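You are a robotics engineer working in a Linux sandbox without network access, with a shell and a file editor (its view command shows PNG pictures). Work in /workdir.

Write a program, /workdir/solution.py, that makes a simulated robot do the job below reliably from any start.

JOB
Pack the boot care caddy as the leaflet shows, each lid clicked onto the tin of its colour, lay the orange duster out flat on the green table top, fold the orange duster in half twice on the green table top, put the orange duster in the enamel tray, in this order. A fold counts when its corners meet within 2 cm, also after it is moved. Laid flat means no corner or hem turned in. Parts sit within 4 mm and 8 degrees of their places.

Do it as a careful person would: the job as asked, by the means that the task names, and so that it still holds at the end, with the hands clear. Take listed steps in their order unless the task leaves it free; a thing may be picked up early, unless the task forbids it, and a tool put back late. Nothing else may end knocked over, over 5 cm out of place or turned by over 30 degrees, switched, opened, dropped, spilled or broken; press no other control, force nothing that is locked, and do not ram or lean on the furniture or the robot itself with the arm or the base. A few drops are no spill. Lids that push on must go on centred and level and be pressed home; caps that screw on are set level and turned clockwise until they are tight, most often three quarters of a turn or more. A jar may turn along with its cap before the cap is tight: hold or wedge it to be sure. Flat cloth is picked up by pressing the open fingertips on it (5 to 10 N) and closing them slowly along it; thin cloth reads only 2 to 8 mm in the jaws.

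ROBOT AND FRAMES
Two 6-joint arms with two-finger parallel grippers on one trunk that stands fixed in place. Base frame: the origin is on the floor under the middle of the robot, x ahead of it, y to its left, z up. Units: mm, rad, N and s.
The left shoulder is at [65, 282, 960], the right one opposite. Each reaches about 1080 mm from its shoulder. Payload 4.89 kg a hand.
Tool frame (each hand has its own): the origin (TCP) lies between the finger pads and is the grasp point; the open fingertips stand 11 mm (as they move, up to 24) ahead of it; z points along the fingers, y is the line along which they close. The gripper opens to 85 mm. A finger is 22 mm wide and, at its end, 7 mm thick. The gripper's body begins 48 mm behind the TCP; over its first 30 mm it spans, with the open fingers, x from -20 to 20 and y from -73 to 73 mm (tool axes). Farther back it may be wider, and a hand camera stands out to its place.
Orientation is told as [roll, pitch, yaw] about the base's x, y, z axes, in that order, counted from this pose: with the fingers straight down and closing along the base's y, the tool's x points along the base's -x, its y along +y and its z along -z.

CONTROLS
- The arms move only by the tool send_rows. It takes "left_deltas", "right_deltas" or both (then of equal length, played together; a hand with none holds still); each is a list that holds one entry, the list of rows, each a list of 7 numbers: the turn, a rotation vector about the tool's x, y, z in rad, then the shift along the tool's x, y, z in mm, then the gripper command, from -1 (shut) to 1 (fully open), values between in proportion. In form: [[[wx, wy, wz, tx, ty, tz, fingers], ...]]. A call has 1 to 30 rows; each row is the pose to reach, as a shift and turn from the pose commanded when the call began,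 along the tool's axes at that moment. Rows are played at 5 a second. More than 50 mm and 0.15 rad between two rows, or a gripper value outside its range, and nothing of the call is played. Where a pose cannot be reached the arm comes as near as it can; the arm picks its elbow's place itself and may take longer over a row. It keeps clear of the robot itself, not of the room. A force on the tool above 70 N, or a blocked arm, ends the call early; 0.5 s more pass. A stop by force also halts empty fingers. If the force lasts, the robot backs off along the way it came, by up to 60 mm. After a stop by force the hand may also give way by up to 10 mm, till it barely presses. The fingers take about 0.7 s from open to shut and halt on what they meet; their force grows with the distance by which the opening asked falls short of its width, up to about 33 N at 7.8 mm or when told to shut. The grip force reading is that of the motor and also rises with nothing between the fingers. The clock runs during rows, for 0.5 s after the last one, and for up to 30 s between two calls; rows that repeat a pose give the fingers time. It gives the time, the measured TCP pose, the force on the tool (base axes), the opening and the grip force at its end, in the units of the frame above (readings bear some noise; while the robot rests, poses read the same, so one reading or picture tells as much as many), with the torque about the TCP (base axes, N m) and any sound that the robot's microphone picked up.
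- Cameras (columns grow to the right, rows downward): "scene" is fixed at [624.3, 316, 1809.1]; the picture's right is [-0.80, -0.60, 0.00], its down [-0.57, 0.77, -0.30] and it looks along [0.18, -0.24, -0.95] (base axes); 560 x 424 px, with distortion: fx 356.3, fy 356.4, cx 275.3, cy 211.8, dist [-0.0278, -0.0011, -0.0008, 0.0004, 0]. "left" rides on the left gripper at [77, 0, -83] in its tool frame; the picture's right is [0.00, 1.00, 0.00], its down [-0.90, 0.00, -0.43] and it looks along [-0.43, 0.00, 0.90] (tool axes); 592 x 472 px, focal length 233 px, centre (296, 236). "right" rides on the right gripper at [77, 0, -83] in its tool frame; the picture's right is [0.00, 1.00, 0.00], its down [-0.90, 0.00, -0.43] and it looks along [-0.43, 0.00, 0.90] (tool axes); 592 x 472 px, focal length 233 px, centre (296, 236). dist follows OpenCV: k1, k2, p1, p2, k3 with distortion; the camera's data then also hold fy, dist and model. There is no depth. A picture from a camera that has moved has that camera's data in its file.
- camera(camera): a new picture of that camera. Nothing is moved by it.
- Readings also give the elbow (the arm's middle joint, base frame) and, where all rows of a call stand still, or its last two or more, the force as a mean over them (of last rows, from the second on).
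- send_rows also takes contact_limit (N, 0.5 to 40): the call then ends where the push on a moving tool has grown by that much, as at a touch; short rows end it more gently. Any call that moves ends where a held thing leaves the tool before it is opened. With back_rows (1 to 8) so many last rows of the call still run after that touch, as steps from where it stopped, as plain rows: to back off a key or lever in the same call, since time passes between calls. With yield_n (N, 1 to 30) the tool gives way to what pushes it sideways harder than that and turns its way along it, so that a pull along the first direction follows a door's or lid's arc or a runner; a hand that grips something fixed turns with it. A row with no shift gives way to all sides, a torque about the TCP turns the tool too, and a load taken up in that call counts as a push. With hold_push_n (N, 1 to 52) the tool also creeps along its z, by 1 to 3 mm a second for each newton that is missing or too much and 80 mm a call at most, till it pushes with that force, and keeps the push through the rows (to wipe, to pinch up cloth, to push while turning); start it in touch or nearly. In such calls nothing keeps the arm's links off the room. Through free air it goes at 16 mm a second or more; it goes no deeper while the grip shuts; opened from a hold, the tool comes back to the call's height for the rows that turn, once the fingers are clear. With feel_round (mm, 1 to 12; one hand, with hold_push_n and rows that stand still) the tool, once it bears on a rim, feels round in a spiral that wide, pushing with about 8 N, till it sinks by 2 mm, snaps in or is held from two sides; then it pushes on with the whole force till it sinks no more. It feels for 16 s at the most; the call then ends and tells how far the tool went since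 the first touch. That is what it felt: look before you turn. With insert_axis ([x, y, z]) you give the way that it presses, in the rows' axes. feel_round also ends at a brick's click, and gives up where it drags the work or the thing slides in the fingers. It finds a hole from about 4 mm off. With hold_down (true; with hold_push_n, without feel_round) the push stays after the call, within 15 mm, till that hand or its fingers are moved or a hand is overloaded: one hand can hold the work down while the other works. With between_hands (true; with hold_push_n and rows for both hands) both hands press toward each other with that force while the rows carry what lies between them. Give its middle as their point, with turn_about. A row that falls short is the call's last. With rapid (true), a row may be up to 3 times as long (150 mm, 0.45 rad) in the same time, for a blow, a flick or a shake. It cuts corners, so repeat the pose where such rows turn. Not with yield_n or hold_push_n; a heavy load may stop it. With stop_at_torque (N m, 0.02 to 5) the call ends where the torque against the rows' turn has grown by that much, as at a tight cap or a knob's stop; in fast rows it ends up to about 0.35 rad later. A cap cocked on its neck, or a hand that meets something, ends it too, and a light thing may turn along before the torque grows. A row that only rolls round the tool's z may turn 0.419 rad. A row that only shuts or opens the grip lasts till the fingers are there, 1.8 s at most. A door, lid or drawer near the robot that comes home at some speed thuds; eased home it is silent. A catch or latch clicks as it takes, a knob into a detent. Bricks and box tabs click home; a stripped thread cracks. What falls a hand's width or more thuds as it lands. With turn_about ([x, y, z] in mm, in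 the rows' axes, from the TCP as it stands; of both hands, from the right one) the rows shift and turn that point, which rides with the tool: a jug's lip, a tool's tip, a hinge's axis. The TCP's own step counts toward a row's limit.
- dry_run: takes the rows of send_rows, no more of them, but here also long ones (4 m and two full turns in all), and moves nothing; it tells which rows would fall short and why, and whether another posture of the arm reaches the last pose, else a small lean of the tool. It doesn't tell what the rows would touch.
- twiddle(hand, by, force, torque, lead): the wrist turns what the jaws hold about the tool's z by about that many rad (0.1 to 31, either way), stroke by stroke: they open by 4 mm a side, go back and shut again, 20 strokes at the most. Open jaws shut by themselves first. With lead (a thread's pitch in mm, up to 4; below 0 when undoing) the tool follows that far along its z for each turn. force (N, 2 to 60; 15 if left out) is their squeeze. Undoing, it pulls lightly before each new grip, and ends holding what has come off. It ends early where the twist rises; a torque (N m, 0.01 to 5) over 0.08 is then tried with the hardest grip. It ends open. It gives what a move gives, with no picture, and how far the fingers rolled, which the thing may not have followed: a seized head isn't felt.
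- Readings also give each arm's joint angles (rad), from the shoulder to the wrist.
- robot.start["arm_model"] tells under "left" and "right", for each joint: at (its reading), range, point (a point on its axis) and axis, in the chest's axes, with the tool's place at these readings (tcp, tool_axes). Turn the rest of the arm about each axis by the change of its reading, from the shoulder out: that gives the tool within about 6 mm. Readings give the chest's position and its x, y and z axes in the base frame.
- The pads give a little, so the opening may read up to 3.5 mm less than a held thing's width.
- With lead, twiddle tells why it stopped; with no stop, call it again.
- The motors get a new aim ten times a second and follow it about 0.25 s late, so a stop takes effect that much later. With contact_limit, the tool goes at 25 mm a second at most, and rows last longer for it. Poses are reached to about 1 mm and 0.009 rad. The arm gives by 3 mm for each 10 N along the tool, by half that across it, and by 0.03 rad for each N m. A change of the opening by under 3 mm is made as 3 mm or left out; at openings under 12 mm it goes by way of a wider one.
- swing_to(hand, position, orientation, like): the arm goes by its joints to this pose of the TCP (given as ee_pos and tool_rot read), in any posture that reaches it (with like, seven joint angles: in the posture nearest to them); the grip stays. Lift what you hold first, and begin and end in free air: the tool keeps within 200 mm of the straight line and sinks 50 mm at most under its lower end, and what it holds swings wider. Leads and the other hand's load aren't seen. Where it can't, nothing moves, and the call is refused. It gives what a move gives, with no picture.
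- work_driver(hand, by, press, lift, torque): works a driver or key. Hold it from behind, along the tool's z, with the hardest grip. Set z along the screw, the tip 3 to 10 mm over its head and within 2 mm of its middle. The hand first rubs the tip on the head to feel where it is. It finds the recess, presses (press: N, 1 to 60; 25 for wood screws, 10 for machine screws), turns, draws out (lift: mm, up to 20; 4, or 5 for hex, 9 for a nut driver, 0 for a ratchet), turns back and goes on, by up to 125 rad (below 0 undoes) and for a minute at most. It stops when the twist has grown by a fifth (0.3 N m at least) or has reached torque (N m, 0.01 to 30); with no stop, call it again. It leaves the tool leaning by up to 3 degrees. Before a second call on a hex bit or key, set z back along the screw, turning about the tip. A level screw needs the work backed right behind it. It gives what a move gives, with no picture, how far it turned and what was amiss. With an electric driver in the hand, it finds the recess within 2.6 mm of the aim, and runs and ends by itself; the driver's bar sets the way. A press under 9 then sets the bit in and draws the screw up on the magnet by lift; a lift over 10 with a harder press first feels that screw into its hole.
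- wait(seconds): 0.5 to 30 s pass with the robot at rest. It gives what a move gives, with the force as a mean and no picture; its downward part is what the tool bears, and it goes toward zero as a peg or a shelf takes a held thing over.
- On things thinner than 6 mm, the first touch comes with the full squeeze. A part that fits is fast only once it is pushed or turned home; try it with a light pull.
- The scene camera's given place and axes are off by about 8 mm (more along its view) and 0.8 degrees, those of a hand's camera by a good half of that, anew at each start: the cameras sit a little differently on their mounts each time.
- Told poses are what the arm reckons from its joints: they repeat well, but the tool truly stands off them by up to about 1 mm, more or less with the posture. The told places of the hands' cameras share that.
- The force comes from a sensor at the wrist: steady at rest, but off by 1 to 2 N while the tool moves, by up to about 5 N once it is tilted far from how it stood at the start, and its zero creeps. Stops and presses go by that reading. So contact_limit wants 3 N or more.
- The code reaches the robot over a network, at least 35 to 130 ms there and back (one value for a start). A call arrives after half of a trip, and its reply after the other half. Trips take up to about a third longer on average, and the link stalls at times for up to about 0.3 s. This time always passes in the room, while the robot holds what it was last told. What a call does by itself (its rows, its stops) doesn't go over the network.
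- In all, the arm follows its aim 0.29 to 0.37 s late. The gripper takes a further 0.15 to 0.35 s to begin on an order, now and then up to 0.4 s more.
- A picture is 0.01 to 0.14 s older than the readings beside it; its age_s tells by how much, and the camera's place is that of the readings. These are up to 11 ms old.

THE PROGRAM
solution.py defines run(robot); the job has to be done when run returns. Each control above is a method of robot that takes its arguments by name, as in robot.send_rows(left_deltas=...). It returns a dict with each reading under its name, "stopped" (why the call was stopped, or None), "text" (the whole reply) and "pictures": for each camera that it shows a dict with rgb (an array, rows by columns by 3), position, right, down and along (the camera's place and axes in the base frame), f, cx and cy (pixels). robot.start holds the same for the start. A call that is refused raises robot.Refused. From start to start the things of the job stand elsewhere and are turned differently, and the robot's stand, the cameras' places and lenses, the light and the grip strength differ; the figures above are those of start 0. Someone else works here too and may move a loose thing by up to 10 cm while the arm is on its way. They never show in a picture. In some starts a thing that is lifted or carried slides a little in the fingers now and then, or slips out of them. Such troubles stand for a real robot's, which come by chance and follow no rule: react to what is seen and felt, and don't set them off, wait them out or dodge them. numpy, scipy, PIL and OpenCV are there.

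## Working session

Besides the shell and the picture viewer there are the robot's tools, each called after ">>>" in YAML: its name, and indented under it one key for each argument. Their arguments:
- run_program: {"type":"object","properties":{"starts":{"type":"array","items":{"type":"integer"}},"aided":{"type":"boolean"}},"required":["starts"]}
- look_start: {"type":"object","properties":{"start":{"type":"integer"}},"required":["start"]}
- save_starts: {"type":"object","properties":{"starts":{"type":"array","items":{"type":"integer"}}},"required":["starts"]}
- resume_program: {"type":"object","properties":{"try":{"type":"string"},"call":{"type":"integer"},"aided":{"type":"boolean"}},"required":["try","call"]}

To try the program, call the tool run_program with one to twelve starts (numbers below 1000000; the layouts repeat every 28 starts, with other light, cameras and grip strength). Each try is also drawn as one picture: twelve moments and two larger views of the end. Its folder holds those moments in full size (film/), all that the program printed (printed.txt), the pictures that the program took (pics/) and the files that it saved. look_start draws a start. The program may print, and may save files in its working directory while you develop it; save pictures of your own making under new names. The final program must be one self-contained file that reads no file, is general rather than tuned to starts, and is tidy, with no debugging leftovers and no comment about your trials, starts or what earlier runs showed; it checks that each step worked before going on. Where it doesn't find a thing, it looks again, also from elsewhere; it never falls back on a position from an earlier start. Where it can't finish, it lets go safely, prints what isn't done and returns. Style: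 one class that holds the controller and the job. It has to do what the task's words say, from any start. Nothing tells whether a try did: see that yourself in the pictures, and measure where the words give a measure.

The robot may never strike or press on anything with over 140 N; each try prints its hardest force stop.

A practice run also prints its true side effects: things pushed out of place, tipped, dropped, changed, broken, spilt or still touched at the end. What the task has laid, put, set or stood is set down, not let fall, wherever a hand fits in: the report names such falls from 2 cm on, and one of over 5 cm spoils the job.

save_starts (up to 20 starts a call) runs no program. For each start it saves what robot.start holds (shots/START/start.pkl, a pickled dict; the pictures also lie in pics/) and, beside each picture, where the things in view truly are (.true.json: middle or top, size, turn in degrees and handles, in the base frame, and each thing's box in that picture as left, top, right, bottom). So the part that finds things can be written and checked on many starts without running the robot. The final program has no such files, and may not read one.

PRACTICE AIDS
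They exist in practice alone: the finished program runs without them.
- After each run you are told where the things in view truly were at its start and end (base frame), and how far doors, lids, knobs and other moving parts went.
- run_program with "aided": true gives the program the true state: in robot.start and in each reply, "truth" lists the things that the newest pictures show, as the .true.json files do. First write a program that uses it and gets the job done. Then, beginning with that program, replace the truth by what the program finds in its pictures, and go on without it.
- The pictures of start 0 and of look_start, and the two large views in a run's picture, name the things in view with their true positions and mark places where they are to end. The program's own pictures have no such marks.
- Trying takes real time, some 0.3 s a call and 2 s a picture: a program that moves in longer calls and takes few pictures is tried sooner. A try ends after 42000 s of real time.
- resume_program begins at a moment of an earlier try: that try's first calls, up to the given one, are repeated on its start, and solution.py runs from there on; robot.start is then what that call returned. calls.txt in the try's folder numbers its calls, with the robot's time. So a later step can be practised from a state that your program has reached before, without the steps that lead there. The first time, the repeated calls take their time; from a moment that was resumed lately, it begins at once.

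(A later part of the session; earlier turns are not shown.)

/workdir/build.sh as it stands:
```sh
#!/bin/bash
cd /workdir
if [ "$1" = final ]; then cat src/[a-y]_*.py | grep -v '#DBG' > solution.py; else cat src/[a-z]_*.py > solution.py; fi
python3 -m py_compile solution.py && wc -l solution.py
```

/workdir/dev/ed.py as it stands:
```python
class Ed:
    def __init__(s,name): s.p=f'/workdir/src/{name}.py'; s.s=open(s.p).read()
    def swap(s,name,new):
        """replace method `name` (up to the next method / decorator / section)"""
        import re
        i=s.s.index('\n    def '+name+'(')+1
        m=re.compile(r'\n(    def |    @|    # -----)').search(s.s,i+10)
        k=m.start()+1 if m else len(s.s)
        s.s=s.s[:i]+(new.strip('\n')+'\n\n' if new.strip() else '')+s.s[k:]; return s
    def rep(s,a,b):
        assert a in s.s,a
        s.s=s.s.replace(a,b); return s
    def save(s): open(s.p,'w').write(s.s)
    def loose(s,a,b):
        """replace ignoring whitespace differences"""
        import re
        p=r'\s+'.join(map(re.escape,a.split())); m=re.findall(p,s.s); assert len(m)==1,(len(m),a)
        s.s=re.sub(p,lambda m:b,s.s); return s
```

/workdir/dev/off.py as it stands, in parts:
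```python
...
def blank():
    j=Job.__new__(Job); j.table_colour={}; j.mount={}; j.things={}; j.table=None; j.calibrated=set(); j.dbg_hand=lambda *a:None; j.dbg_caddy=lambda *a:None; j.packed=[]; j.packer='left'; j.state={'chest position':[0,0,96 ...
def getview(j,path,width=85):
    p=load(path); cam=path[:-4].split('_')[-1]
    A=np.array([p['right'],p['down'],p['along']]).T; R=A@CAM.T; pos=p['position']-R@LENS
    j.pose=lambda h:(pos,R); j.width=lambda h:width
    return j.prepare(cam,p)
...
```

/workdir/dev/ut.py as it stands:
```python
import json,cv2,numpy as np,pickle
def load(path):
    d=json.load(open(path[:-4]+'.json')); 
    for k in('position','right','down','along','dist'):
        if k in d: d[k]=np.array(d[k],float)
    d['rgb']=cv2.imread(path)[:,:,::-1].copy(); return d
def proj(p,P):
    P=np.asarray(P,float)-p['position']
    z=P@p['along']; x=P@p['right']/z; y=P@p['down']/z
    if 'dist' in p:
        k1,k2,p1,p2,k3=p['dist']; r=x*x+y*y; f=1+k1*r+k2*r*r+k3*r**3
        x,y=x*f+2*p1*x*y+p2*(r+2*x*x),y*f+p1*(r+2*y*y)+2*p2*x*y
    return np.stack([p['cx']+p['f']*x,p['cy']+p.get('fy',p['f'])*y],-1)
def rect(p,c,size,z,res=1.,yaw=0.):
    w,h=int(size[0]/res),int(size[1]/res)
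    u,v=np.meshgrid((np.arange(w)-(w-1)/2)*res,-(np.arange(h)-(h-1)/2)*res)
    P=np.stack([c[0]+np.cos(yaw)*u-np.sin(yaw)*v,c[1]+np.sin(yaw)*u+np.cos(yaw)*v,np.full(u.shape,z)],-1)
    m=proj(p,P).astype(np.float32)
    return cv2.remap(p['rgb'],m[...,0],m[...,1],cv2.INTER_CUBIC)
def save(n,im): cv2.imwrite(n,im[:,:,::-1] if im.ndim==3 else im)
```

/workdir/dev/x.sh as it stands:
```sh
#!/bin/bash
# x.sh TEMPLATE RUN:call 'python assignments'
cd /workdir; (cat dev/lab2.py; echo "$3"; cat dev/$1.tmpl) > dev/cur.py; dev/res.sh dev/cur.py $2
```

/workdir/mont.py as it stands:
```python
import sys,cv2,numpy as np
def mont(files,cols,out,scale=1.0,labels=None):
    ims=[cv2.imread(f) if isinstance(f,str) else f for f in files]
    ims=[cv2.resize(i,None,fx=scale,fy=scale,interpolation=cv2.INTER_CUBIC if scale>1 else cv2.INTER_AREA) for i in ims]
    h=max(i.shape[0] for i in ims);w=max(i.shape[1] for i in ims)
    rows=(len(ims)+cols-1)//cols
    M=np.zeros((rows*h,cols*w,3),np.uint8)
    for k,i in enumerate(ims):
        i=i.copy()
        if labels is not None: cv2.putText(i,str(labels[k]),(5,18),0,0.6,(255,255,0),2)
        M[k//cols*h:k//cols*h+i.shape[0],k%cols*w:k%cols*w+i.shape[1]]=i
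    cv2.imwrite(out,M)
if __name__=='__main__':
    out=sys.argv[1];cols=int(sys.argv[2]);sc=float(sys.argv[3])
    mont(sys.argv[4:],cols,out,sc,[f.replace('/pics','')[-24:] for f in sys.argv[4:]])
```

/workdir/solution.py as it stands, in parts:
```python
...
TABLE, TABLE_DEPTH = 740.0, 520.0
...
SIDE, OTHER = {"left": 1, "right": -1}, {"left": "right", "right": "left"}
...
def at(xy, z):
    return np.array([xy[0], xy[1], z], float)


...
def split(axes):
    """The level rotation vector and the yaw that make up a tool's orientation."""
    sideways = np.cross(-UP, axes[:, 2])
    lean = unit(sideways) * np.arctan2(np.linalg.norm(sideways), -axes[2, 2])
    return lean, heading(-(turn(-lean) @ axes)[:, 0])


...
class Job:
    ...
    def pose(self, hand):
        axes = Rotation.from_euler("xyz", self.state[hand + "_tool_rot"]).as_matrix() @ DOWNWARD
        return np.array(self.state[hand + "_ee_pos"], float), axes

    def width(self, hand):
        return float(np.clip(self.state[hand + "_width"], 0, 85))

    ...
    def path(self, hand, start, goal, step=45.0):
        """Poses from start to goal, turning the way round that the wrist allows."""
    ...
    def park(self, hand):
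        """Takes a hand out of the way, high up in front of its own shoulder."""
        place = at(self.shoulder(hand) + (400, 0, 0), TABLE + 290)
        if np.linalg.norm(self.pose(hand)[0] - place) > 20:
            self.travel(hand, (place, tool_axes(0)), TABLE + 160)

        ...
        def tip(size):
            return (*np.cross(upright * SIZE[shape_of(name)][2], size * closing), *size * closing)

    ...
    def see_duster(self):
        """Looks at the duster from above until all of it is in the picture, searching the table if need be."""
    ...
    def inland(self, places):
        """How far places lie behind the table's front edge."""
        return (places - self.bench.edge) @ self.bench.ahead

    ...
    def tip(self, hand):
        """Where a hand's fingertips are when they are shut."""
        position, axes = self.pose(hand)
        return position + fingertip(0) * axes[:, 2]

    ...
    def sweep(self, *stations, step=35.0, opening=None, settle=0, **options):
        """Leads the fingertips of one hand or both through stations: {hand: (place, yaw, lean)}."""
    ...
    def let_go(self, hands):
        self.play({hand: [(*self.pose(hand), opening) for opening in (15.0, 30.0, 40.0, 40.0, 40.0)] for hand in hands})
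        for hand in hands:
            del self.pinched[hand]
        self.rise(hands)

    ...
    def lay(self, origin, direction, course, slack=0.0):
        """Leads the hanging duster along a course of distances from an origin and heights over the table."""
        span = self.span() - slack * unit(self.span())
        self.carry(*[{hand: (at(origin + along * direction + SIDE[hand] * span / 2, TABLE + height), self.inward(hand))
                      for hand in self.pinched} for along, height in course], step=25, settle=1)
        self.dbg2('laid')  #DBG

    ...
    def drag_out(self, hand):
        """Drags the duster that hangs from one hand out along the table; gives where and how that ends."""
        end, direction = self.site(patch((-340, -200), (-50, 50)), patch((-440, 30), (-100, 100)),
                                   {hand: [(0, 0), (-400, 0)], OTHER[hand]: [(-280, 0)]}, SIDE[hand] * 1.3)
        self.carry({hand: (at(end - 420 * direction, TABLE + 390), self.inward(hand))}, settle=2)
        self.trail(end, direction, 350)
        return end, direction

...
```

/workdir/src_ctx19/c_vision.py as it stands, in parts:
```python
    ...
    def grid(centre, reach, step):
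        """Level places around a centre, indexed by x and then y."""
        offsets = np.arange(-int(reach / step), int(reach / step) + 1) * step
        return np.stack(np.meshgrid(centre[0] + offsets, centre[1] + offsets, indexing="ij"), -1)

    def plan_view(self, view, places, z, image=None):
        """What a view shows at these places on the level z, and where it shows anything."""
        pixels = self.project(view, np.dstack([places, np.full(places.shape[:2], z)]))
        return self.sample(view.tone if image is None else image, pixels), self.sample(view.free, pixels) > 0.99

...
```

```bash
cd /workdir && cat > /tmp/e.py <<'E'
import sys; sys.path.insert(0,'/workdir/dev')
from ed import Ed
e=Ed('f_cloth')
e.swap('put_down','''
    def bring_back(self, hands, middle):
        """Takes the duster, held about a place, over the bench and lowers it there.
        If it hangs from one hand, it is drawn up clear of the table's edge first, and then dragged out."""
        edge, ahead, aside = self.bench.edge, self.bench.ahead, self.bench.aside
        origin = edge + np.clip((middle[:2] - edge) @ aside, -100, 100) * aside
        height = 400 if len(hands) == 1 else max(middle[2] - TABLE, 70)
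        for hand in SIDE.keys() - hands:
            self.park(hand)
        self.lay(middle[:2], ahead, [(0, height)])
        self.lay(origin, ahead, [(130, height)])
        self.duster = self.bench.centre
        if len(hands) == 1:
            self.drag_out(*hands)
        else:
            self.lay(origin, ahead, [(210, 15)])

    def put_down(self):
        """Lays down whatever the hands still hold; after a mishap, well away from the table's edge."""
        for hand in [hand for hand in self.pinched if self.width(hand) < 0.7]:
            self.let_go([hand])
            self.park(hand)
        hands = list(self.pinched)
        if not hands:
            return
        middle = np.mean([self.tip(hand) for hand in hands], 0)
        self.duster = middle[:2]
        try:
            if middle[2] > TABLE + 30 or self.misses and self.inland(middle[:2]) < 170:
                self.bring_back(hands, middle)
        except RuntimeError:
            self.sweep({hand: (at(self.tip(hand), TABLE + 30), *split(self.pose(hand)[1])[::-1]) for hand in hands},
                       contact_limit=5)
        finally:
            self.let_go(hands)
''')
e.save()
E
python3 /tmp/e.py; ./build.sh; python3 dev/t98.py | grep "^16\|^26\|^ 0\|FAIL\|(" ; dev/x.sh x39 "110_start517:300" 'NR=0'; cat >> solution.py <<'E'
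_e=experiment
def experiment(j):
    _e(j); j.put_down(); j.see_duster()
E
```

```text
2706 solution.py
 0 | l0 at 160 g224  | l1 at 160 g224  | r0 at 218 g87  | r1 at 218 g84 
16 | l0 at 378 g116  | l1 at 378 g112  | r0 at 130 g116  | r1 at 130 g85 
094_start414 no state AttributeError("'NoneType' object has no attribute 'centre'")
26 | l0 at 372 g125  | l1 at 372 g120  | r0 at 130 g126  | r1 at 130 g92 
```

>>> resume_program:
  try: "110_start517"
  call: 300
  aided: true

```text
start 517: the program ran to its end; ended at 632 s after 12 calls; force stops 0; side effects: none; picture: runs/112_start517/film.png
truly, at the start (base frame, mm): boot care caddy middle [950.0, 309.0, 753.0], turned 76.0 degrees; black polish tin middle [739.0, 356.0, 757.0], turned -89.0 degrees; red polish tin middle [731.0, 253.0, 757.0], turned -117.0 degrees; green polish tin middle [732.0, 428.0, 757.0], turned 4.0 degrees; black shoe brush middle [810.0, 273.0, 757.0], turned 73.0 degrees; yellow shoe brush middle [824.0, 428.0, 757.0], turned -83.0 degrees; leather oil bottle middle [766.0, 38.0, 777.0], turned -145.0 degrees; black tin lid middle [648.0, 254.0, 746.0], turned 81.0 degrees; red tin lid middle [655.0, 366.0, 746.0], turned -81.0 degrees; green tin lid middle [861.0, 40.0, 746.0], turned -58.0 degrees; orange duster middle [942.0, -294.0, 763.0], its own corners [[988.0, -219.0, 757.0], [1025.0, -271.0, 749.0], [842.0, -317.0, 741.0], [896.0, -195.0, 745.0]], 28% lying open; green table top top [850.0, -210.0, 740.0], turned -90.0 degrees; tray top [727.0, -242.0, 744.0], turned -91.0 degrees; enamel tray middle [727.0, -242.0, 752.0], turned -91.0 degrees
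truly, at the end (base frame, mm): boot care caddy middle [953.0, 308.0, 753.0], turned 77.0 degrees; black polish tin middle [912.0, 224.0, 769.0], turned -60.0 degrees; red polish tin middle [927.0, 289.0, 769.0], turned -111.0 degrees; green polish tin middle [942.0, 356.0, 769.0], turned 0.0 degrees; black shoe brush middle [973.0, 240.0, 769.0], turned 77.0 degrees; yellow shoe brush middle [1001.0, 361.0, 769.0], turned -102.0 degrees; leather oil bottle middle [955.0, 414.0, 789.0], turned -65.0 degrees; black tin lid middle [912.0, 224.0, 783.0], turned 74.0 degrees; red tin lid middle [927.0, 289.0, 783.0], turned -64.0 degrees; green tin lid middle [942.0, 356.0, 783.0], turned -5.0 degrees; orange duster middle [720.0, 202.0, 748.0], its own corners [[799.0, 276.0, 741.0], [694.0, 49.0, 750.0], [747.0, 65.0, 742.0], [782.0, 268.0, 762.0]], 44% lying open; green table top top [850.0, -210.0, 740.0], turned -90.0 degrees; tray top [727.0, -242.0, 744.0], turned -91.0 degrees; enamel tray middle [727.0, -242.0, 752.0], turned -91.0 degrees; roller wing nut middle [790.0, -675.0, 883.0], turned -90.0 degrees; end collar middle [790.0, -675.0, 866.0], turned -90.0 degrees
```

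```bash
cd /workdir && ./build.sh final && python3 dev/lint.py; grep -n "dbg\|DBG\|TRUTH\|self\.P(\|open(" solution.py | head; cp solution.py final_113.py; cp -r src src_ctx20
```

```text
2524 solution.py
long def locate 49
undefined set()
self unused set() self undefined set()
2525 Counter()
[]
no doc ['__init__', 'project', 'run', 'misfit', 'merit', 'station']
```

```bash
cd /workdir && cmp solution.py final_113.py && echo same && ls runs | tail -3
```

```text
same
110_start520
111_start517
112_start517
```

>>> run_program:
  starts: [533,536,544,545,547,549,551,552,554,556,557,558]

```text
start 533: the program ran to its end; ended at 987 s after 462 calls; force stops 0; side effects: none; picture: runs/113_start533/film.png
truly, at the start (base frame, mm): boot care caddy middle [957.0, 293.0, 753.0], turned -122.0 degrees; black polish tin middle [697.0, 294.0, 757.0], turned -1.0 degrees; red polish tin middle [669.0, 93.0, 757.0], turned -62.0 degrees; green polish tin middle [748.0, 166.0, 757.0], turned -89.0 degrees; black shoe brush middle [810.0, 232.0, 757.0], turned -88.0 degrees; yellow shoe brush middle [769.0, 386.0, 757.0], turned -92.0 degrees; leather oil bottle middle [864.0, 10.0, 777.0], turned 19.0 degrees; black tin lid middle [677.0, 193.0, 746.0], turned -95.0 degrees; red tin lid middle [642.0, 383.0, 746.0], turned -79.0 degrees; green tin lid middle [763.0, -63.0, 746.0], turned -130.0 degrees; orange duster middle [938.0, -393.0, 763.0], its own corners [[994.0, -317.0, 747.0], [1004.0, -378.0, 753.0], [832.0, -404.0, 741.0], [897.0, -298.0, 745.0]], 27% lying open; green table top top [850.0, -260.0, 740.0], turned -90.0 degrees; tray top [727.0, -347.0, 744.0], turned -91.0 degrees; enamel tray middle [727.0, -347.0, 752.0],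 turned -91.0 degrees
truly, at the end (base frame, mm): boot care caddy middle [957.0, 293.0, 753.0], turned -122.0 degrees; black polish tin middle [1024.0, 359.0, 769.0], turned 8.0 degrees; red polish tin middle [988.0, 301.0, 769.0], turned -42.0 degrees; green polish tin middle [953.0, 244.0, 769.0], turned -80.0 degrees; black shoe brush middle [959.0, 363.0, 769.0], turned 58.0 degrees; yellow shoe brush middle [895.0, 259.0, 769.0], turned -122.0 degrees; leather oil bottle middle [922.0, 193.0, 789.0], turned 78.0 degrees; black tin lid middle [1024.0, 359.0, 783.0], turned -72.0 degrees; red tin lid middle [988.0, 301.0, 783.0], turned -81.0 degrees; green tin lid middle [953.0, 244.0, 783.0], turned -96.0 degrees; orange duster middle [718.0, -355.0, 748.0], its own corners [[647.0, -421.0, 752.0], [644.0, -424.0, 747.0], [644.0, -422.0, 748.0], [645.0, -420.0, 750.0]], 26% lying open; green table top top [850.0, -260.0, 740.0], turned -90.0 degrees; tray top [727.0, -347.0, 744.0], turned -91.0 degrees; enamel tray middle [727.0, -347.0, 752.0], turned -91.0 degrees
The job is done.

start 536: the program ran to its end; ended at 745 s after 363 calls; force stops 0; side effects: none; picture: runs/113_start536/film.png
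truly, at the start (base frame, mm): boot care caddy middle [916.0, 132.0, 753.0], turned 87.0 degrees; black polish tin middle [765.0, 334.0, 757.0], turned -173.0 degrees; red polish tin middle [763.0, 241.0, 757.0], turned -83.0 degrees; green polish tin middle [778.0, 158.0, 757.0], turned -137.0 degrees; black shoe brush middle [741.0, -23.0, 757.0], turned 156.0 degrees; yellow shoe brush middle [901.0, 368.0, 757.0], turned 121.0 degrees; leather oil bottle middle [699.0, 120.0, 777.0], turned -58.0 degrees; black tin lid middle [628.0, 166.0, 746.0], turned 111.0 degrees; red tin lid middle [666.0, 394.0, 746.0], turned 121.0 degrees; green tin lid middle [635.0, 295.0, 746.0], turned 96.0 degrees; orange duster middle [950.0, -398.0, 762.0], its own corners [[1001.0, -332.0, 754.0], [1018.0, -386.0, 747.0], [838.0, -395.0, 741.0], [915.0, -293.0, 744.0]], 27% lying open; green table top top [850.0, -260.0, 740.0], turned -90.0 degrees; tray top [723.0, -375.0, 744.0], turned -84.0 degrees; enamel tray middle [723.0, -375.0, 752.0], turned -84.0 degrees; roller wing nut middle [790.0, -725.0, 883.0], turned -90.0 degrees; end collar middle [790.0, -725.0, 866.0], turned -90.0 degrees
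truly, at the end (base frame, mm): boot care caddy middle [956.0, 135.0, 753.0], turned 90.0 degrees; black polish tin middle [934.0, 42.0, 769.0], turned 170.0 degrees; red polish tin middle [934.0, 111.0, 769.0], turned -89.0 degrees; green polish tin middle [934.0, 179.0, 769.0], turned -130.0 degrees; black shoe brush middle [991.0, 72.0, 769.0], turned 90.0 degrees; yellow shoe brush middle [992.0, 197.0, 769.0], turned -90.0 degrees; leather oil bottle middle [934.0, 238.0, 789.0], turned -111.0 degrees; black tin lid middle [934.0, 42.0, 783.0], turned 93.0 degrees; red tin lid middle [934.0, 111.0, 783.0], turned 68.0 degrees; green tin lid middle [934.0, 179.0, 783.0], turned 54.0 degrees; orange duster middle [717.0, -382.0, 748.0], its own corners [[655.0, -456.0, 747.0], [655.0, -457.0, 748.0], [655.0, -455.0, 750.0], [655.0, -459.0, 745.0]], 26% lying open; green table top top [850.0, -260.0, 740.0], turned -90.0 degrees; tray top [723.0, -375.0, 744.0], turned -84.0 degrees; enamel tray middle [723.0, -375.0, 752.0], turned -84.0 degrees
The job is done.

start 544: the program ran to its end; ended at 797 s after 395 calls; force stops 0; side effects: none; picture: runs/113_start544/film.png
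truly, at the start (base frame, mm): boot care caddy middle [952.0, 210.0, 753.0], turned 72.0 degrees; black polish tin middle [745.0, 336.0, 757.0], turned -90.0 degrees; red polish tin middle [758.0, 46.0, 757.0], turned 51.0 degrees; green polish tin middle [739.0, 212.0, 757.0], turned -144.0 degrees; black shoe brush middle [816.0, 220.0, 757.0], turned -89.0 degrees; yellow shoe brush middle [822.0, 380.0, 757.0], turned -81.0 degrees; leather oil bottle middle [661.0, 50.0, 777.0], turned -25.0 degrees; black tin lid middle [651.0, 150.0, 746.0], turned -113.0 degrees; red tin lid middle [664.0, 396.0, 746.0], turned -96.0 degrees; green tin lid middle [647.0, 273.0, 746.0], turned -76.0 degrees; orange duster middle [955.0, -353.0, 763.0], its own corners [[993.0, -283.0, 746.0], [1030.0, -337.0, 752.0], [859.0, -375.0, 741.0], [897.0, -260.0, 745.0]], 27% lying open; green table top top [850.0, -260.0, 740.0], turned -90.0 degrees; tray top [731.0, -286.0, 744.0], turned -80.0 degrees; enamel tray middle [731.0, -286.0, 752.0], turned -80.0 degrees
truly, at the end (base frame, mm): boot care caddy middle [990.0, 213.0, 753.0], turned 85.0 degrees; red polish tin middle [966.0, 190.0, 769.0], turned 75.0 degrees; green polish tin middle [972.0, 258.0, 769.0], turned -119.0 degrees; black shoe brush middle [1019.0, 147.0, 769.0], turned 85.0 degrees; yellow shoe brush middle [1029.0, 274.0, 769.0], turned 86.0 degrees; leather oil bottle middle [976.0, 318.0, 789.0], turned 60.0 degrees; black tin lid middle [960.0, 124.0, 783.0], turned -99.0 degrees; red tin lid middle [966.0, 190.0, 783.0], turned -70.0 degrees; green tin lid middle [972.0, 258.0, 783.0], turned -39.0 degrees; orange duster middle [727.0, -295.0, 748.0], its own corners [[664.0, -373.0, 748.0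], [669.0, -369.0, 755.0], [669.0, -369.0, 745.0], [666.0, -370.0, 747.0]], 26% lying open; green table top top [850.0, -260.0, 740.0], turned -90.0 degrees; tray top [731.0, -286.0, 744.0], turned -80.0 degrees; enamel tray middle [731.0, -286.0, 752.0], turned -80.0 degrees
The job is done.

start 545: the program ran to its end; ended at 663 s after 352 calls; force stops 0; side effects: none; picture: runs/113_start545/film.png
truly, at the start (base frame, mm): boot care caddy middle [950.0, 309.0, 753.0], turned 76.0 degrees; black polish tin middle [739.0, 356.0, 757.0], turned -89.0 degrees; red polish tin middle [731.0, 253.0, 757.0], turned -117.0 degrees; green polish tin middle [732.0, 428.0, 757.0], turned 4.0 degrees; black shoe brush middle [810.0, 273.0, 757.0], turned 73.0 degrees; yellow shoe brush middle [824.0, 428.0, 757.0], turned -83.0 degrees; leather oil bottle middle [766.0, 38.0, 777.0], turned -145.0 degrees; black tin lid middle [648.0, 254.0, 746.0], turned 81.0 degrees; red tin lid middle [655.0, 366.0, 746.0], turned -81.0 degrees; green tin lid middle [861.0, 40.0, 746.0], turned -58.0 degrees; orange duster middle [942.0, -294.0, 763.0], its own corners [[988.0, -219.0, 757.0], [1025.0, -271.0, 749.0], [842.0, -317.0, 741.0], [896.0, -195.0, 745.0]], 28% lying open; green table top top [850.0, -210.0, 740.0], turned -90.0 degrees; tray top [727.0, -242.0, 744.0], turned -91.0 degrees; enamel tray middle [727.0, -242.0, 752.0], turned -91.0 degrees
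truly, at the end (base frame, mm): boot care caddy middle [951.0, 309.0, 753.0], turned 76.0 degrees; black polish tin middle [908.0, 225.0, 769.0], turned 176.0 degrees; black shoe brush middle [970.0, 241.0, 769.0], turned 76.0 degrees; yellow shoe brush middle [998.0, 363.0, 769.0], turned -103.0 degrees; leather oil bottle middle [953.0, 415.0, 789.0], turned -66.0 degrees; black tin lid middle [908.0, 225.0, 783.0], turned 73.0 degrees; red tin lid middle [924.0, 290.0, 783.0], turned -64.0 degrees; green tin lid middle [940.0, 357.0, 783.0], turned -5.0 degrees; orange duster middle [715.0, -249.0, 748.0], its own corners [[644.0, -319.0, 748.0], [650.0, -315.0, 750.0], [645.0, -315.0, 745.0], [645.0, -313.0, 747.0]], 26% lying open; green table top top [850.0, -210.0, 740.0], turned -90.0 degrees; tray top [727.0, -242.0, 744.0], turned -91.0 degrees; enamel tray middle [727.0, -242.0, 752.0], turned -91.0 degrees; roller wing nut middle [790.0, -675.0, 883.0], turned -90.0 degrees; end collar middle [790.0, -675.0, 866.0], turned -90.0 degrees
The job is done.

start 547: the program ran to its end; ended at 730 s after 355 calls; force stops 0; side effects: none; picture: runs/113_start547/film.png
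truly, at the start (base frame, mm): boot care caddy middle [933.0, 289.0, 753.0], turned -93.0 degrees; black polish tin middle [742.0, 292.0, 757.0], turned -83.0 degrees; red polish tin middle [729.0, -8.0, 757.0], turned -81.0 degrees; green polish tin middle [739.0, 406.0, 757.0], turned -92.0 degrees; black shoe brush middle [815.0, 225.0, 757.0], turned -95.0 degrees; yellow shoe brush middle [832.0, 344.0, 757.0], turned -91.0 degrees; leather oil bottle middle [646.0, -24.0, 777.0], turned -79.0 degrees; black tin lid middle [676.0, 108.0, 746.0], turned -2.0 degrees; red tin lid middle [633.0, 396.0, 746.0], turned 173.0 degrees; green tin lid middle [623.0, 238.0, 746.0], turned -97.0 degrees; orange duster middle [942.0, -343.0, 764.0], its own corners [[1014.0, -277.0, 744.0], [1023.0, -350.0, 754.0], [845.0, -333.0, 764.0], [917.0, -237.0, 747.0]], 28% lying open; green table top top [850.0, -260.0, 740.0], turned -90.0 degrees; tray top [747.0, -314.0, 744.0], turned -87.0 degrees; enamel tray middle [747.0, -314.0, 752.0], turned -87.0 degrees
truly, at the end (base frame, mm): boot care caddy middle [933.0, 289.0, 753.0], turned -93.0 degrees; black polish tin middle [961.0, 380.0, 769.0], turned -81.0 degrees; red polish tin middle [957.0, 312.0, 769.0], turned -54.0 degrees; green polish tin middle [952.0, 244.0, 769.0], turned -102.0 degrees; black shoe brush middle [903.0, 353.0, 769.0], turned -93.0 degrees; yellow shoe brush middle [895.0, 228.0, 769.0], turned 86.0 degrees; leather oil bottle middle [949.0, 186.0, 789.0], turned -124.0 degrees; black tin lid middle [961.0, 380.0, 783.0], turned 12.0 degrees; red tin lid middle [957.0, 312.0, 783.0], turned -161.0 degrees; green tin lid middle [952.0, 244.0, 783.0], turned -59.0 degrees; orange duster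 middle [741.0, -320.0, 751.0], its own corners [[672.0, -392.0, 748.0], [676.0, -391.0, 752.0], [673.0, -388.0, 745.0], [673.0, -387.0, 747.0]], 26% lying open; green table top top [850.0, -260.0, 740.0], turned -90.0 degrees; tray top [747.0, -314.0, 744.0], turned -87.0 degrees; enamel tray middle [747.0, -314.0, 752.0], turned -87.0 degrees
The job is done.

start 549: the program ran to its end; ended at 974 s after 465 calls; force stops 0; side effects: none; picture: runs/113_start549/film.png
truly, at the start (base frame, mm): boot care caddy middle [926.0, 202.0, 753.0], turned -94.0 degrees; black polish tin middle [808.0, 147.0, 757.0], turned -93.0 degrees; red polish tin middle [759.0, -19.0, 757.0], turned -28.0 degrees; green polish tin middle [740.0, 235.0, 757.0], turned -105.0 degrees; black shoe brush middle [645.0, 2.0, 757.0], turned -79.0 degrees; yellow shoe brush middle [806.0, 279.0, 757.0], turned -87.0 degrees; leather oil bottle middle [944.0, -21.0, 777.0], turned -86.0 degrees; black tin lid middle [709.0, 109.0, 746.0], turned 164.0 degrees; red tin lid middle [658.0, 298.0, 746.0], turned -92.0 degrees; green tin lid middle [657.0, 209.0, 746.0], turned -84.0 degrees; orange duster middle [961.0, -448.0, 762.0], its own corners [[1008.0, -375.0, 756.0], [1029.0, -415.0, 749.0], [854.0, -442.0, 741.0], [925.0, -343.0, 744.0]], 27% lying open; green table top top [850.0, -360.0, 740.0], turned -90.0 degrees; tray top [754.0, -312.0, 744.0], turned -93.0 degrees; enamel tray middle [754.0, -312.0, 752.0], turned -93.0 degrees
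truly, at the end (base frame, mm): boot care caddy middle [969.0, 205.0, 753.0], turned -90.0 degrees; black polish tin middle [990.0, 297.0, 769.0], turned -75.0 degrees; red polish tin middle [990.0, 228.0, 769.0], turned -1.0 degrees; green polish tin middle [990.0, 162.0, 769.0], turned -111.0 degrees; black shoe brush middle [933.0, 268.0, 769.0], turned 90.0 degrees; yellow shoe brush middle [934.0, 143.0, 769.0], turned -90.0 degrees; leather oil bottle middle [990.0, 102.0, 789.0], turned -141.0 degrees; black tin lid middle [990.0, 297.0, 783.0], turned -178.0 degrees; red tin lid middle [990.0, 228.0, 783.0], turned -50.0 degrees; green tin lid middle [990.0, 162.0, 783.0], turned -115.0 degrees; orange duster middle [745.0, -318.0, 748.0], its own corners [[669.0, -378.0, 750.0], [669.0, -384.0, 748.0], [672.0, -382.0, 746.0], [674.0, -384.0, 745.0]], 26% lying open; green table top top [850.0, -360.0, 740.0], turned -90.0 degrees; tray top [754.0, -312.0, 744.0], turned -93.0 degrees; enamel tray middle [754.0, -312.0, 752.0], turned -93.0 degrees
The job is done.

start 551: the program ran to its end; ended at 965 s after 459 calls; force stops 0; side effects: none; picture: runs/113_start551/film.png
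truly, at the start (base frame, mm): boot care caddy middle [969.0, 362.0, 753.0], turned -78.0 degrees; black polish tin middle [765.0, 204.0, 757.0], turned 37.0 degrees; red polish tin middle [852.0, 43.0, 757.0], turned 48.0 degrees; green polish tin middle [707.0, 409.0, 757.0], turned -85.0 degrees; black shoe brush middle [854.0, 159.0, 757.0], turned 109.0 degrees; yellow shoe brush middle [792.0, 389.0, 757.0], turned -77.0 degrees; leather oil bottle middle [657.0, 175.0, 777.0], turned -33.0 degrees; black tin lid middle [668.0, 246.0, 746.0], turned -90.0 degrees; red tin lid middle [620.0, 460.0, 746.0], turned -179.0 degrees; green tin lid middle [622.0, 342.0, 746.0], turned -139.0 degrees; orange duster middle [943.0, -335.0, 762.0], its own corners [[1015.0, -256.0, 749.0], [1008.0, -320.0, 757.0], [835.0, -334.0, 741.0], [924.0, -246.0, 745.0]], 27% lying open; green table top top [850.0, -210.0, 740.0], turned -90.0 degrees; tray top [715.0, -183.0, 744.0], turned -97.0 degrees; enamel tray middle [715.0, -183.0, 752.0], turned -97.0 degrees; roller wing nut middle [790.0, -675.0, 883.0], turned -90.0 degrees; rusty toothed disc middle [880.0, -540.0, 746.0], turned -90.0 degrees
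truly, at the end (base frame, mm): boot care caddy middle [970.0, 362.0, 753.0], turned -78.0 degrees; green polish tin middle [1000.0, 324.0, 769.0], turned -93.0 degrees; black shoe brush middle [923.0, 416.0, 769.0], turned 101.0 degrees; yellow shoe brush middle [948.0, 295.0, 769.0], turned -78.0 degrees; leather oil bottle middle [1012.0, 266.0, 789.0], turned -16.0 degrees; black tin lid middle [973.0, 456.0, 783.0], turned -80.0 degrees; red tin lid middle [986.0, 390.0, 783.0], turned 139.0 degrees; green tin lid middle [1000.0, 324.0, 783.0], turned -169.0 degrees; orange duster middle [704.0, -192.0, 748.0], its own corners [[631.0, -257.0, 746.0], [631.0, -256.0, 748.0], [631.0, -260.0, 750.0], [637.0, -256.0, 753.0]], 27% lying open; green table top top [850.0, -210.0, 740.0], turned -90.0 degrees; tray top [715.0, -183.0, 744.0], turned -97.0 degrees; enamel tray middle [715.0, -183.0, 752.0], turned -97.0 degrees
The job is done.

start 552: the program ran to its end; ended at 1711 s after 779 calls; force stops 0; side effects: none; picture: runs/113_start552/film.png
truly, at the start (base frame, mm): boot care caddy middle [971.0, 286.0, 753.0], turned 82.0 degrees; black polish tin middle [734.0, 263.0, 757.0], turned -73.0 degrees; red polish tin middle [763.0, 48.0, 757.0], turned 172.0 degrees; green polish tin middle [686.0, 384.0, 757.0], turned -74.0 degrees; black shoe brush middle [803.0, 239.0, 757.0], turned -90.0 degrees; yellow shoe brush middle [769.0, 367.0, 757.0], turned -111.0 degrees; leather oil bottle middle [847.0, 134.0, 777.0], turned 37.0 degrees; black tin lid middle [655.0, 204.0, 746.0], turned -99.0 degrees; red tin lid middle [665.0, 76.0, 746.0], turned -41.0 degrees; green tin lid middle [650.0, 289.0, 746.0], turned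 -92.0 degrees; orange duster middle [958.0, -383.0, 764.0], its own corners [[1010.0, -306.0, 749.0], [1031.0, -382.0, 756.0], [844.0, -390.0, 741.0], [924.0, -281.0, 745.0]], 28% lying open; green table top top [850.0, -260.0, 740.0], turned -90.0 degrees; tray top [713.0, -315.0, 744.0], turned -88.0 degrees; enamel tray middle [713.0, -315.0, 752.0], turned -88.0 degrees
truly, at the end (base frame, mm): boot care caddy middle [972.0, 286.0, 753.0], turned 82.0 degrees; black polish tin middle [937.0, 198.0, 769.0], turned -75.0 degrees; red polish tin middle [947.0, 265.0, 769.0], turned -167.0 degrees; green polish tin middle [956.0, 332.0, 769.0], turned -89.0 degrees; black shoe brush middle [997.0, 219.0, 769.0], turned 82.0 degrees; yellow shoe brush middle [1015.0, 343.0, 769.0], turned -97.0 degrees; leather oil bottle middle [964.0, 390.0, 789.0], turned 168.0 degrees; black tin lid middle [937.0, 198.0, 783.0], turned -101.0 degrees; red tin lid middle [947.0, 265.0, 783.0], turned 17.0 degrees; green tin lid middle [956.0, 332.0, 783.0], turned -59.0 degrees; orange duster middle [701.0, -319.0, 751.0], its own corners [[635.0, -393.0, 747.0], [639.0, -388.0, 751.0], [632.0, -388.0, 745.0], [635.0, -386.0, 747.0]], 25% lying open; green table top top [850.0, -260.0, 740.0], turned -90.0 degrees; tray top [713.0, -315.0, 744.0], turned -88.0 degrees; enamel tray middle [713.0, -315.0, 752.0], turned -88.0 degrees
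The job is done.

start 554: the program ran to its end; ended at 823 s after 397 calls; force stops 0; side effects: none; picture: runs/113_start554/film.png
truly, at the start (base frame, mm): boot care caddy middle [951.0, 247.0, 753.0], turned 68.0 degrees; black polish tin middle [743.0, 303.0, 757.0], turned -90.0 degrees; red polish tin middle [746.0, 233.0, 757.0], turned -81.0 degrees; green polish tin middle [751.0, 378.0, 757.0], turned -86.0 degrees; black shoe brush middle [807.0, 214.0, 757.0], turned -92.0 degrees; yellow shoe brush middle [813.0, 342.0, 757.0], turned -88.0 degrees; leather oil bottle middle [809.0, 110.0, 777.0], turned -35.0 degrees; black tin lid middle [668.0, 231.0, 746.0], turned -3.0 degrees; red tin lid middle [673.0, 340.0, 746.0], turned -177.0 degrees; green tin lid middle [720.0, 117.0, 746.0], turned -6.0 degrees; orange duster middle [942.0, -341.0, 762.0], its own corners [[1003.0, -264.0, 747.0], [1028.0, -331.0, 749.0], [842.0, -332.0, 741.0], [905.0, -250.0, 744.0]], 26% lying open; green table top top [850.0, -260.0, 740.0], turned -90.0 degrees; tray top [719.0, -243.0, 744.0], turned -82.0 degrees; enamel tray middle [719.0, -243.0, 752.0], turned -82.0 degrees
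truly, at the end (base frame, mm): boot care caddy middle [988.0, 249.0, 753.0], turned 82.0 degrees; black polish tin middle [953.0, 160.0, 769.0], turned -33.0 degrees; red polish tin middle [963.0, 228.0, 769.0], turned -72.0 degrees; green polish tin middle [971.0, 295.0, 769.0], turned -88.0 degrees; black shoe brush middle [1014.0, 184.0, 769.0], turned 81.0 degrees; yellow shoe brush middle [1031.0, 304.0, 769.0], turned -99.0 degrees; leather oil bottle middle [980.0, 354.0, 789.0], turned 35.0 degrees; black tin lid middle [953.0, 160.0, 783.0], turned 18.0 degrees; red tin lid middle [963.0, 228.0, 783.0], turned -146.0 degrees; green tin lid middle [971.0, 295.0, 783.0], turned 39.0 degrees; orange duster middle [716.0, -254.0, 752.0], its own corners [[649.0, -330.0, 745.0], [657.0, -328.0, 751.0], [652.0, -330.0, 750.0], [648.0, -326.0, 749.0]], 25% lying open; green table top top [850.0, -260.0, 740.0], turned -90.0 degrees; tray top [719.0, -243.0, 744.0], turned -82.0 degrees; enamel tray middle [719.0, -243.0, 752.0], turned -82.0 degrees
The job is done.

start 556: the program ran to its end; ended at 801 s after 395 calls; force stops 0; side effects: none; picture: runs/113_start556/film.png
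truly, at the start (base frame, mm): boot care caddy middle [979.0, 297.0, 753.0], turned 106.0 degrees; black polish tin middle [748.0, 321.0, 757.0], turned 94.0 degrees; red polish tin middle [829.0, 10.0, 757.0], turned 95.0 degrees; green polish tin middle [738.0, 426.0, 757.0], turned 54.0 degrees; black shoe brush middle [774.0, 139.0, 757.0], turned 19.0 degrees; yellow shoe brush middle [849.0, 264.0, 757.0], turned -99.0 degrees; leather oil bottle middle [857.0, 110.0, 777.0], turned 168.0 degrees; black tin lid middle [636.0, 167.0, 746.0], turned 133.0 degrees; red tin lid middle [643.0, 361.0, 746.0], turned -80.0 degrees; green tin lid middle [640.0, 272.0, 746.0], turned -177.0 degrees; orange duster middle [948.0, -381.0, 762.0], its own corners [[1019.0, -314.0, 744.0], [1040.0, -382.0, 747.0], [845.0, -397.0, 741.0], [926.0, -295.0, 744.0]], 28% lying open; green table top top [850.0, -260.0, 740.0], turned -90.0 degrees; tray top [732.0, -331.0, 744.0], turned -99.0 degrees; enamel tray middle [732.0, -331.0, 752.0], turned -99.0 degrees
truly, at the end (base frame, mm): boot care caddy middle [983.0, 297.0, 753.0], turned 106.0 degrees; black polish tin middle [986.0, 203.0, 769.0], turned 93.0 degrees; red polish tin middle [967.0, 268.0, 769.0], turned 117.0 degrees; green polish tin middle [950.0, 332.0, 769.0], turned 41.0 degrees; black shoe brush middle [1035.0, 246.0, 769.0], turned -74.0 degrees; yellow shoe brush middle [1001.0, 366.0, 769.0], turned -74.0 degrees; leather oil bottle middle [934.0, 390.0, 789.0], turned 129.0 degrees; black tin lid middle [986.0, 203.0, 783.0], turned 131.0 degrees; red tin lid middle [967.0, 268.0, 783.0], turned -119.0 degrees; green tin lid middle [950.0, 332.0, 783.0], turned 157.0 degrees; orange duster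 middle [722.0, -331.0, 748.0], its own corners [[644.0, -386.0, 747.0], [639.0, -385.0, 745.0], [644.0, -390.0, 757.0], [639.0, -383.0, 747.0]], 27% lying open; green table top top [850.0, -260.0, 740.0], turned -90.0 degrees; tray top [732.0, -331.0, 744.0], turned -99.0 degrees; enamel tray middle [732.0, -331.0, 752.0], turned -99.0 degrees
The job is done.

start 557: the program ran to its end; ended at 1151 s after 540 calls; force stops 0; side effects: none; picture: runs/113_start557/film.png
truly, at the start (base frame, mm): boot care caddy middle [924.0, 208.0, 753.0], turned 80.0 degrees; black polish tin middle [743.0, 326.0, 757.0], turned -113.0 degrees; red polish tin middle [727.0, 228.0, 757.0], turned 84.0 degrees; green polish tin middle [662.0, 305.0, 757.0], turned 92.0 degrees; black shoe brush middle [808.0, 248.0, 757.0], turned -90.0 degrees; yellow shoe brush middle [808.0, 376.0, 757.0], turned -87.0 degrees; leather oil bottle middle [740.0, -28.0, 777.0], turned -106.0 degrees; black tin lid middle [726.0, 73.0, 746.0], turned -177.0 degrees; red tin lid middle [643.0, 154.0, 746.0], turned 28.0 degrees; green tin lid middle [657.0, 388.0, 746.0], turned -115.0 degrees; orange duster middle [938.0, -340.0, 763.0], its own corners [[1023.0, -273.0, 744.0], [1026.0, -338.0, 744.0], [852.0, -335.0, 741.0], [924.0, -251.0, 747.0]], 26% lying open; green table top top [850.0, -260.0, 740.0], turned -90.0 degrees; tray top [738.0, -381.0, 744.0], turned -86.0 degrees; enamel tray middle [738.0, -381.0, 752.0], turned -86.0 degrees
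truly, at the end (base frame, mm): boot care caddy middle [962.0, 213.0, 753.0], turned 90.0 degrees; black polish tin middle [941.0, 121.0, 769.0], turned -121.0 degrees; red polish tin middle [941.0, 188.0, 769.0], turned 89.0 degrees; green polish tin middle [940.0, 256.0, 769.0], turned 100.0 degrees; black shoe brush middle [997.0, 153.0, 769.0], turned 90.0 degrees; yellow shoe brush middle [997.0, 278.0, 769.0], turned -90.0 degrees; leather oil bottle middle [940.0, 316.0, 789.0], turned -17.0 degrees; black tin lid middle [941.0, 121.0, 783.0], turned -172.0 degrees; red tin lid middle [941.0, 188.0, 783.0], turned 82.0 degrees; green tin lid middle [940.0, 256.0, 783.0], turned -84.0 degrees; orange duster middle [731.0, -388.0, 748.0], its own corners [[662.0, -455.0, 745.0], [665.0, -456.0, 747.0], [664.0, -461.0, 748.0], [672.0, -460.0, 750.0]], 27% lying open; green table top top [850.0, -260.0, 740.0], turned -90.0 degrees; tray top [738.0, -381.0, 744.0], turned -86.0 degrees; enamel tray middle [738.0, -381.0, 752.0], turned -86.0 degrees
The job is done.

start 558: the program ran to its end; ended at 1185 s after 559 calls; force stops 0; side effects: none; picture: runs/113_start558/film.png
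truly, at the start (base frame, mm): boot care caddy middle [447.0, 510.0, 753.0], turned -149.0 degrees; black polish tin middle [256.0, 471.0, 757.0], turned 92.0 degrees; red polish tin middle [417.0, 298.0, 757.0], turned 1.0 degrees; green polish tin middle [250.0, 324.0, 757.0], turned -26.0 degrees; black shoe brush middle [545.0, 334.0, 757.0], turned 164.0 degrees; yellow shoe brush middle [367.0, 368.0, 757.0], turned 179.0 degrees; leather oil bottle middle [335.0, 318.0, 777.0], turned 123.0 degrees; black tin lid middle [524.0, 222.0, 746.0], turned 120.0 degrees; red tin lid middle [269.0, 226.0, 746.0], turned 165.0 degrees; green tin lid middle [410.0, 211.0, 746.0], turned 18.0 degrees; orange duster middle [970.0, 499.0, 764.0], its own corners [[906.0, 569.0, 744.0], [968.0, 591.0, 744.0], [960.0, 415.0, 760.0], [877.0, 482.0, 744.0]], 26% lying open; green table top top [910.0, 400.0, 740.0], turned 0.0 degrees; tray top [957.0, 314.0, 744.0], turned 0.0 degrees; leaflet middle [445.0, 734.0, 873.0], turned 0.0 degrees
truly, at the end (base frame, mm): boot care caddy middle [443.0, 547.0, 753.0], turned -163.0 degrees; black shoe brush middle [493.0, 600.0, 769.0], turned -163.0 degrees; yellow shoe brush middle [374.0, 562.0, 769.0], turned -162.0 degrees; leather oil bottle middle [351.0, 494.0, 789.0], turned 129.0 degrees; black tin lid middle [537.0, 553.0, 783.0], turned 149.0 degrees; red tin lid middle [473.0, 533.0, 783.0], turned -165.0 degrees; green tin lid middle [408.0, 512.0, 783.0], turned 47.0 degrees; orange duster middle [946.0, 302.0, 751.0], its own corners [[878.0, 230.0, 749.0], [882.0, 231.0, 748.0], [879.0, 229.0, 746.0], [881.0, 233.0, 751.0]], 25% lying open; green table top top [910.0, 400.0, 740.0], turned 0.0 degrees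; tray top [957.0, 314.0, 744.0], turned 0.0 degrees; leaflet middle [445.0, 735.0, 873.0], turned 0.0 degrees
The job is done.
```

```bash
cd /workdir; cat dev/t91.py; time python3 dev/t91.py 113; ls runs/113_start533 | head -20
```

```text
import glob,os,sys,numpy as np,cv2
rows=[]
for d in sorted(glob.glob('runs/%s_*'%sys.argv[1])):
    P=sorted(glob.glob(d+'/pics/*.png'),key=lambda p:int(os.path.basename(p).split('_')[0]))
    N=[int(os.path.basename(p).split('_')[0]) for p in P]
    pairs=[i for i in range(len(P)-1) if N[i+1]==N[i]+1 and 'left' in P[i] and 'right' in P[i+1]]
    a,b=pairs[-2:]
    tiles=[]
    for i in (a-2,a+2,b+2,len(P)-1):
        im=cv2.imread(P[i]); c=im[20:330,141:451].copy()
        c=cv2.resize(c,(230,230),interpolation=cv2.INTER_AREA)
        cv2.putText(c,d[-3:]+' '+os.path.basename(P[i])[:-4],(3,14),0,0.45,(255,255,255),1)
        tiles.append(c)
    rows.append(np.hstack(tiles)); print(d,len(pairs),[N[i] for i in pairs])
h=len(rows)//2
cv2.imwrite('dev/m101.png',np.hstack([np.vstack(rows[:h]),np.vstack(rows[h:])]))
runs/113_start533 2 [431, 474]
runs/113_start536 2 [326, 369]
runs/113_start544 2 [359, 403]
runs/113_start545 2 [313, 357]
runs/113_start547 2 [317, 361]
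runs/113_start549 2 [395, 439]
runs/113_start551 2 [428, 472]
runs/113_start552 4 [445, 488, 761, 803]
runs/113_start554 2 [362, 406]
runs/113_start556 2 [360, 403]
runs/113_start557 2 [513, 556]
calls.txt
film
film.png
pics
printed.txt
solution.pyTraceback (most recent call last):
  File "/workdir/dev/t91.py", line 7, in <module>
    a,b=pairs[-2:]
    ^^^
ValueError: not enough values to unpack (expected 2, got 1)

real	0m0.542s
user	0m0.593s
sys	0m0.020s
```

```bash
cd /workdir && ls runs/113_start558/pics/*.png | xargs -n1 basename | sort -n | tail -22 | tr '\n' ' '; echo; ls runs/113_start557/pics/*.png | xargs -n1 basename | sort -n | tail -22 | tr '\n' ' '; echo; tail -130 runs/113_start558/calls.txt | awk '{printf "%s:%s:%s ", $1,$2,substr($4,1,1)}'
```

```text
462_left.png 464_left.png 466_left.png 481_left.png 483_left.png 485_left.png 495_left.png 497_left.png 499_left.png 510_left.png 523_left.png 525_right.png 532_left.png 542_left.png 553_left.png 563_left.png 577_left.png 578_right.png 585_left.png 587_left.png 597_left.png 616_left.png 
385_left.png 400_right.png 425_left.png 435_left.png 446_left.png 448_left.png 458_left.png 476_left.png 487_left.png 489_left.png 499_left.png 513_left.png 514_right.png 521_left.png 532_left.png 542_left.png 556_left.png 557_right.png 564_left.png 567_right.png 577_left.png 596_right.png 
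430:891.1:c 431:892.4:s 432:892.5:c 433:894.3:s 434:898.6:s 435:901.3:s 436:902.7:s 437:904.2:s 438:905.8:s 439:907.5:s 440:912.3:s 441:914.2:s 442:914.3:c 443:915.7:s 444:915.7:c 445:917.1:s 446:917.2:c 447:919.0:s 448:923.1:s 449:924.8:s 450:926.3:s 451:927.8:s 452:929.3:s 453:931.0:s 454:935.8:s 455:937.7:s 456:937.8:c 457:945.3:s 458:947.2:s 459:949.9:s 460:951.6:s 461:952.8:s 462:953.9:s 463:955.7:s 464:958.3:s 465:959.8:s 466:963.8:s 467:968.5:s 468:971.7:s 469:971.7:c 470:971.9:c 471:975.1:s 472:976.6:s 473:978.2:s 474:980.4:s 475:986.0:s 476:988.1:s 477:988.2:c 478:990.5:s 479:994.4:s 480:996.1:s 481:997.6:s 482:999.1:s 483:1000.6:s 484:1002.4:s 485:1007.6:s 486:1009.5:s 487:1009.6:c 488:1011.9:s 489:1016.1:s 490:1018.8:s 491:1020.2:s 492:1021.7:s 493:1026.2:s 494:1027.9:s 495:1032.0:s 496:1035.5:s 497:1035.6:c 498:1037.3:s 499:1043.7:s 500:1045.4:s 501:1046.8:s 502:1048.3:s 503:1049.8:s 504:1051.7:s 505:1057.4:s 506:1059.3:s 507:1059.3:c 508:1066.0:s 509:1068.1:s 510:1070.7:s 511:1072.5:s 512:1073.6:s 513:1075.4:s 514:1077.2:s 515:1079.8:s 516:1081.5:s 517:1085.5:s 518:1090.2:s 519:1093.2:s 520:1093.2:c 521:1093.3:c 522:1096.6:s 523:1098.2:s 524:1099.7:s 525:1101.9:s 526:1107.4:s 527:1109.7:s 528:1109.7:c 529:1112.7:s 530:1112.8:c 531:1116.2:s 532:1122.1:s 533:1123.8:s 534:1125.3:s 535:1126.8:s 536:1128.5:s 537:1130.2:s 538:1136.0:s 539:1137.7:s 540:1137.7:c 541:1140.3:s 542:1142.3:s 543:1144.8:s 544:1146.6:s 545:1148.3:s 546:1150.1:s 547:1151.2:s 548:1153.8:s 549:1155.3:s 550:1162.1:s 551:1164.6:s 552:1171.7:s 553:1173.0:s 554:1174.9:s 555:1176.8:s 556:1178.8:s 557:1181.3:s 558:1181.4:c 559:1184.5:s 
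```

```bash
cd /workdir && cat > dev/t99.py <<'E'
import sys; sys.path.insert(0,'/workdir/dev')
from off import *
import os
def plan(p,half,level,size):
    j=blank(); v=getview(j,p); rgb=np.asarray(v.lens['rgb'])
    c=v.eye+v.axes[:,2]*(TABLE-v.eye[2])/v.axes[2,2]
    for _ in range(2):
        pl=j.grid(c[:2],330,2); tone,shown=j.plan_view(v,pl,TABLE+level)
        im=j.plan_view(v,pl,TABLE+level,rgb)[0].astype(float); m=(im[...,0]>1.2*im[...,1])&(im[...,0]>110)&shown
        lab,n=ndimage.label(ndimage.binary_opening(m,iterations=6)); k=np.argmax(np.bincount(lab.ravel())[1:])+1; c=pl[lab==k].mean(0)
    im=j.plan_view(v,j.grid(c,half,1),TABLE+level,rgb)[0][::-1,::-1,::-1]
    im=cv2.resize(np.ascontiguousarray(im),(size,size),interpolation=cv2.INTER_CUBIC)
    return cv2.putText(im,p.split('/')[-3][-3:]+' '+os.path.basename(p)[:-4],(3,14),0,0.45,(255,255,255),1)
F=[];G=[]
for d in sorted(glob.glob('/workdir/runs/%s_*'%sys.argv[1])):
    P=sorted(glob.glob(d+'/pics/*.png'),key=lambda p:int(os.path.basename(p).split('_')[0]))
    N=[int(os.path.basename(p).split('_')[0]) for p in P]
    pairs=[i for i in range(len(P)-1) if N[i+1]-N[i]<3 and N[i]-N[i-1]>11 and 'left' in P[i] and 'right' in P[i+1]]
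    a,b=pairs[-2:]
    f=max(i for i in range(a-1) if N[i+1]-N[i]<4)
    print(d[-3:],[N[i] for i in pairs],N[f])
    F.append(plan(P[f],205,2,410)); G.append(np.hstack([plan(P[i],190,5,290) for i in (a+2,b+2,len(P)-1)]))
cv2.imwrite('/workdir/dev/flat.png',np.vstack([np.hstack(F[i:i+4]) for i in range(0,len(F)-3,4)]))
cv2.imwrite('/workdir/dev/folds.png',np.vstack([np.hstack(G[i:i+2]) for i in range(0,len(G)-1,2)]))
E
python3 dev/t99.py 113
```

```text
533 [431, 474] 405
536 [326, 369] 288
544 [359, 403] 332
545 [313, 357] 286
547 [317, 361] 290
549 [395, 439] 368
551 [428, 472] 402
552 [445, 488, 761, 803] 735
554 [362, 406] 336
556 [360, 403] 333
557 [513, 556] 487
558 [523, 577] 497
```

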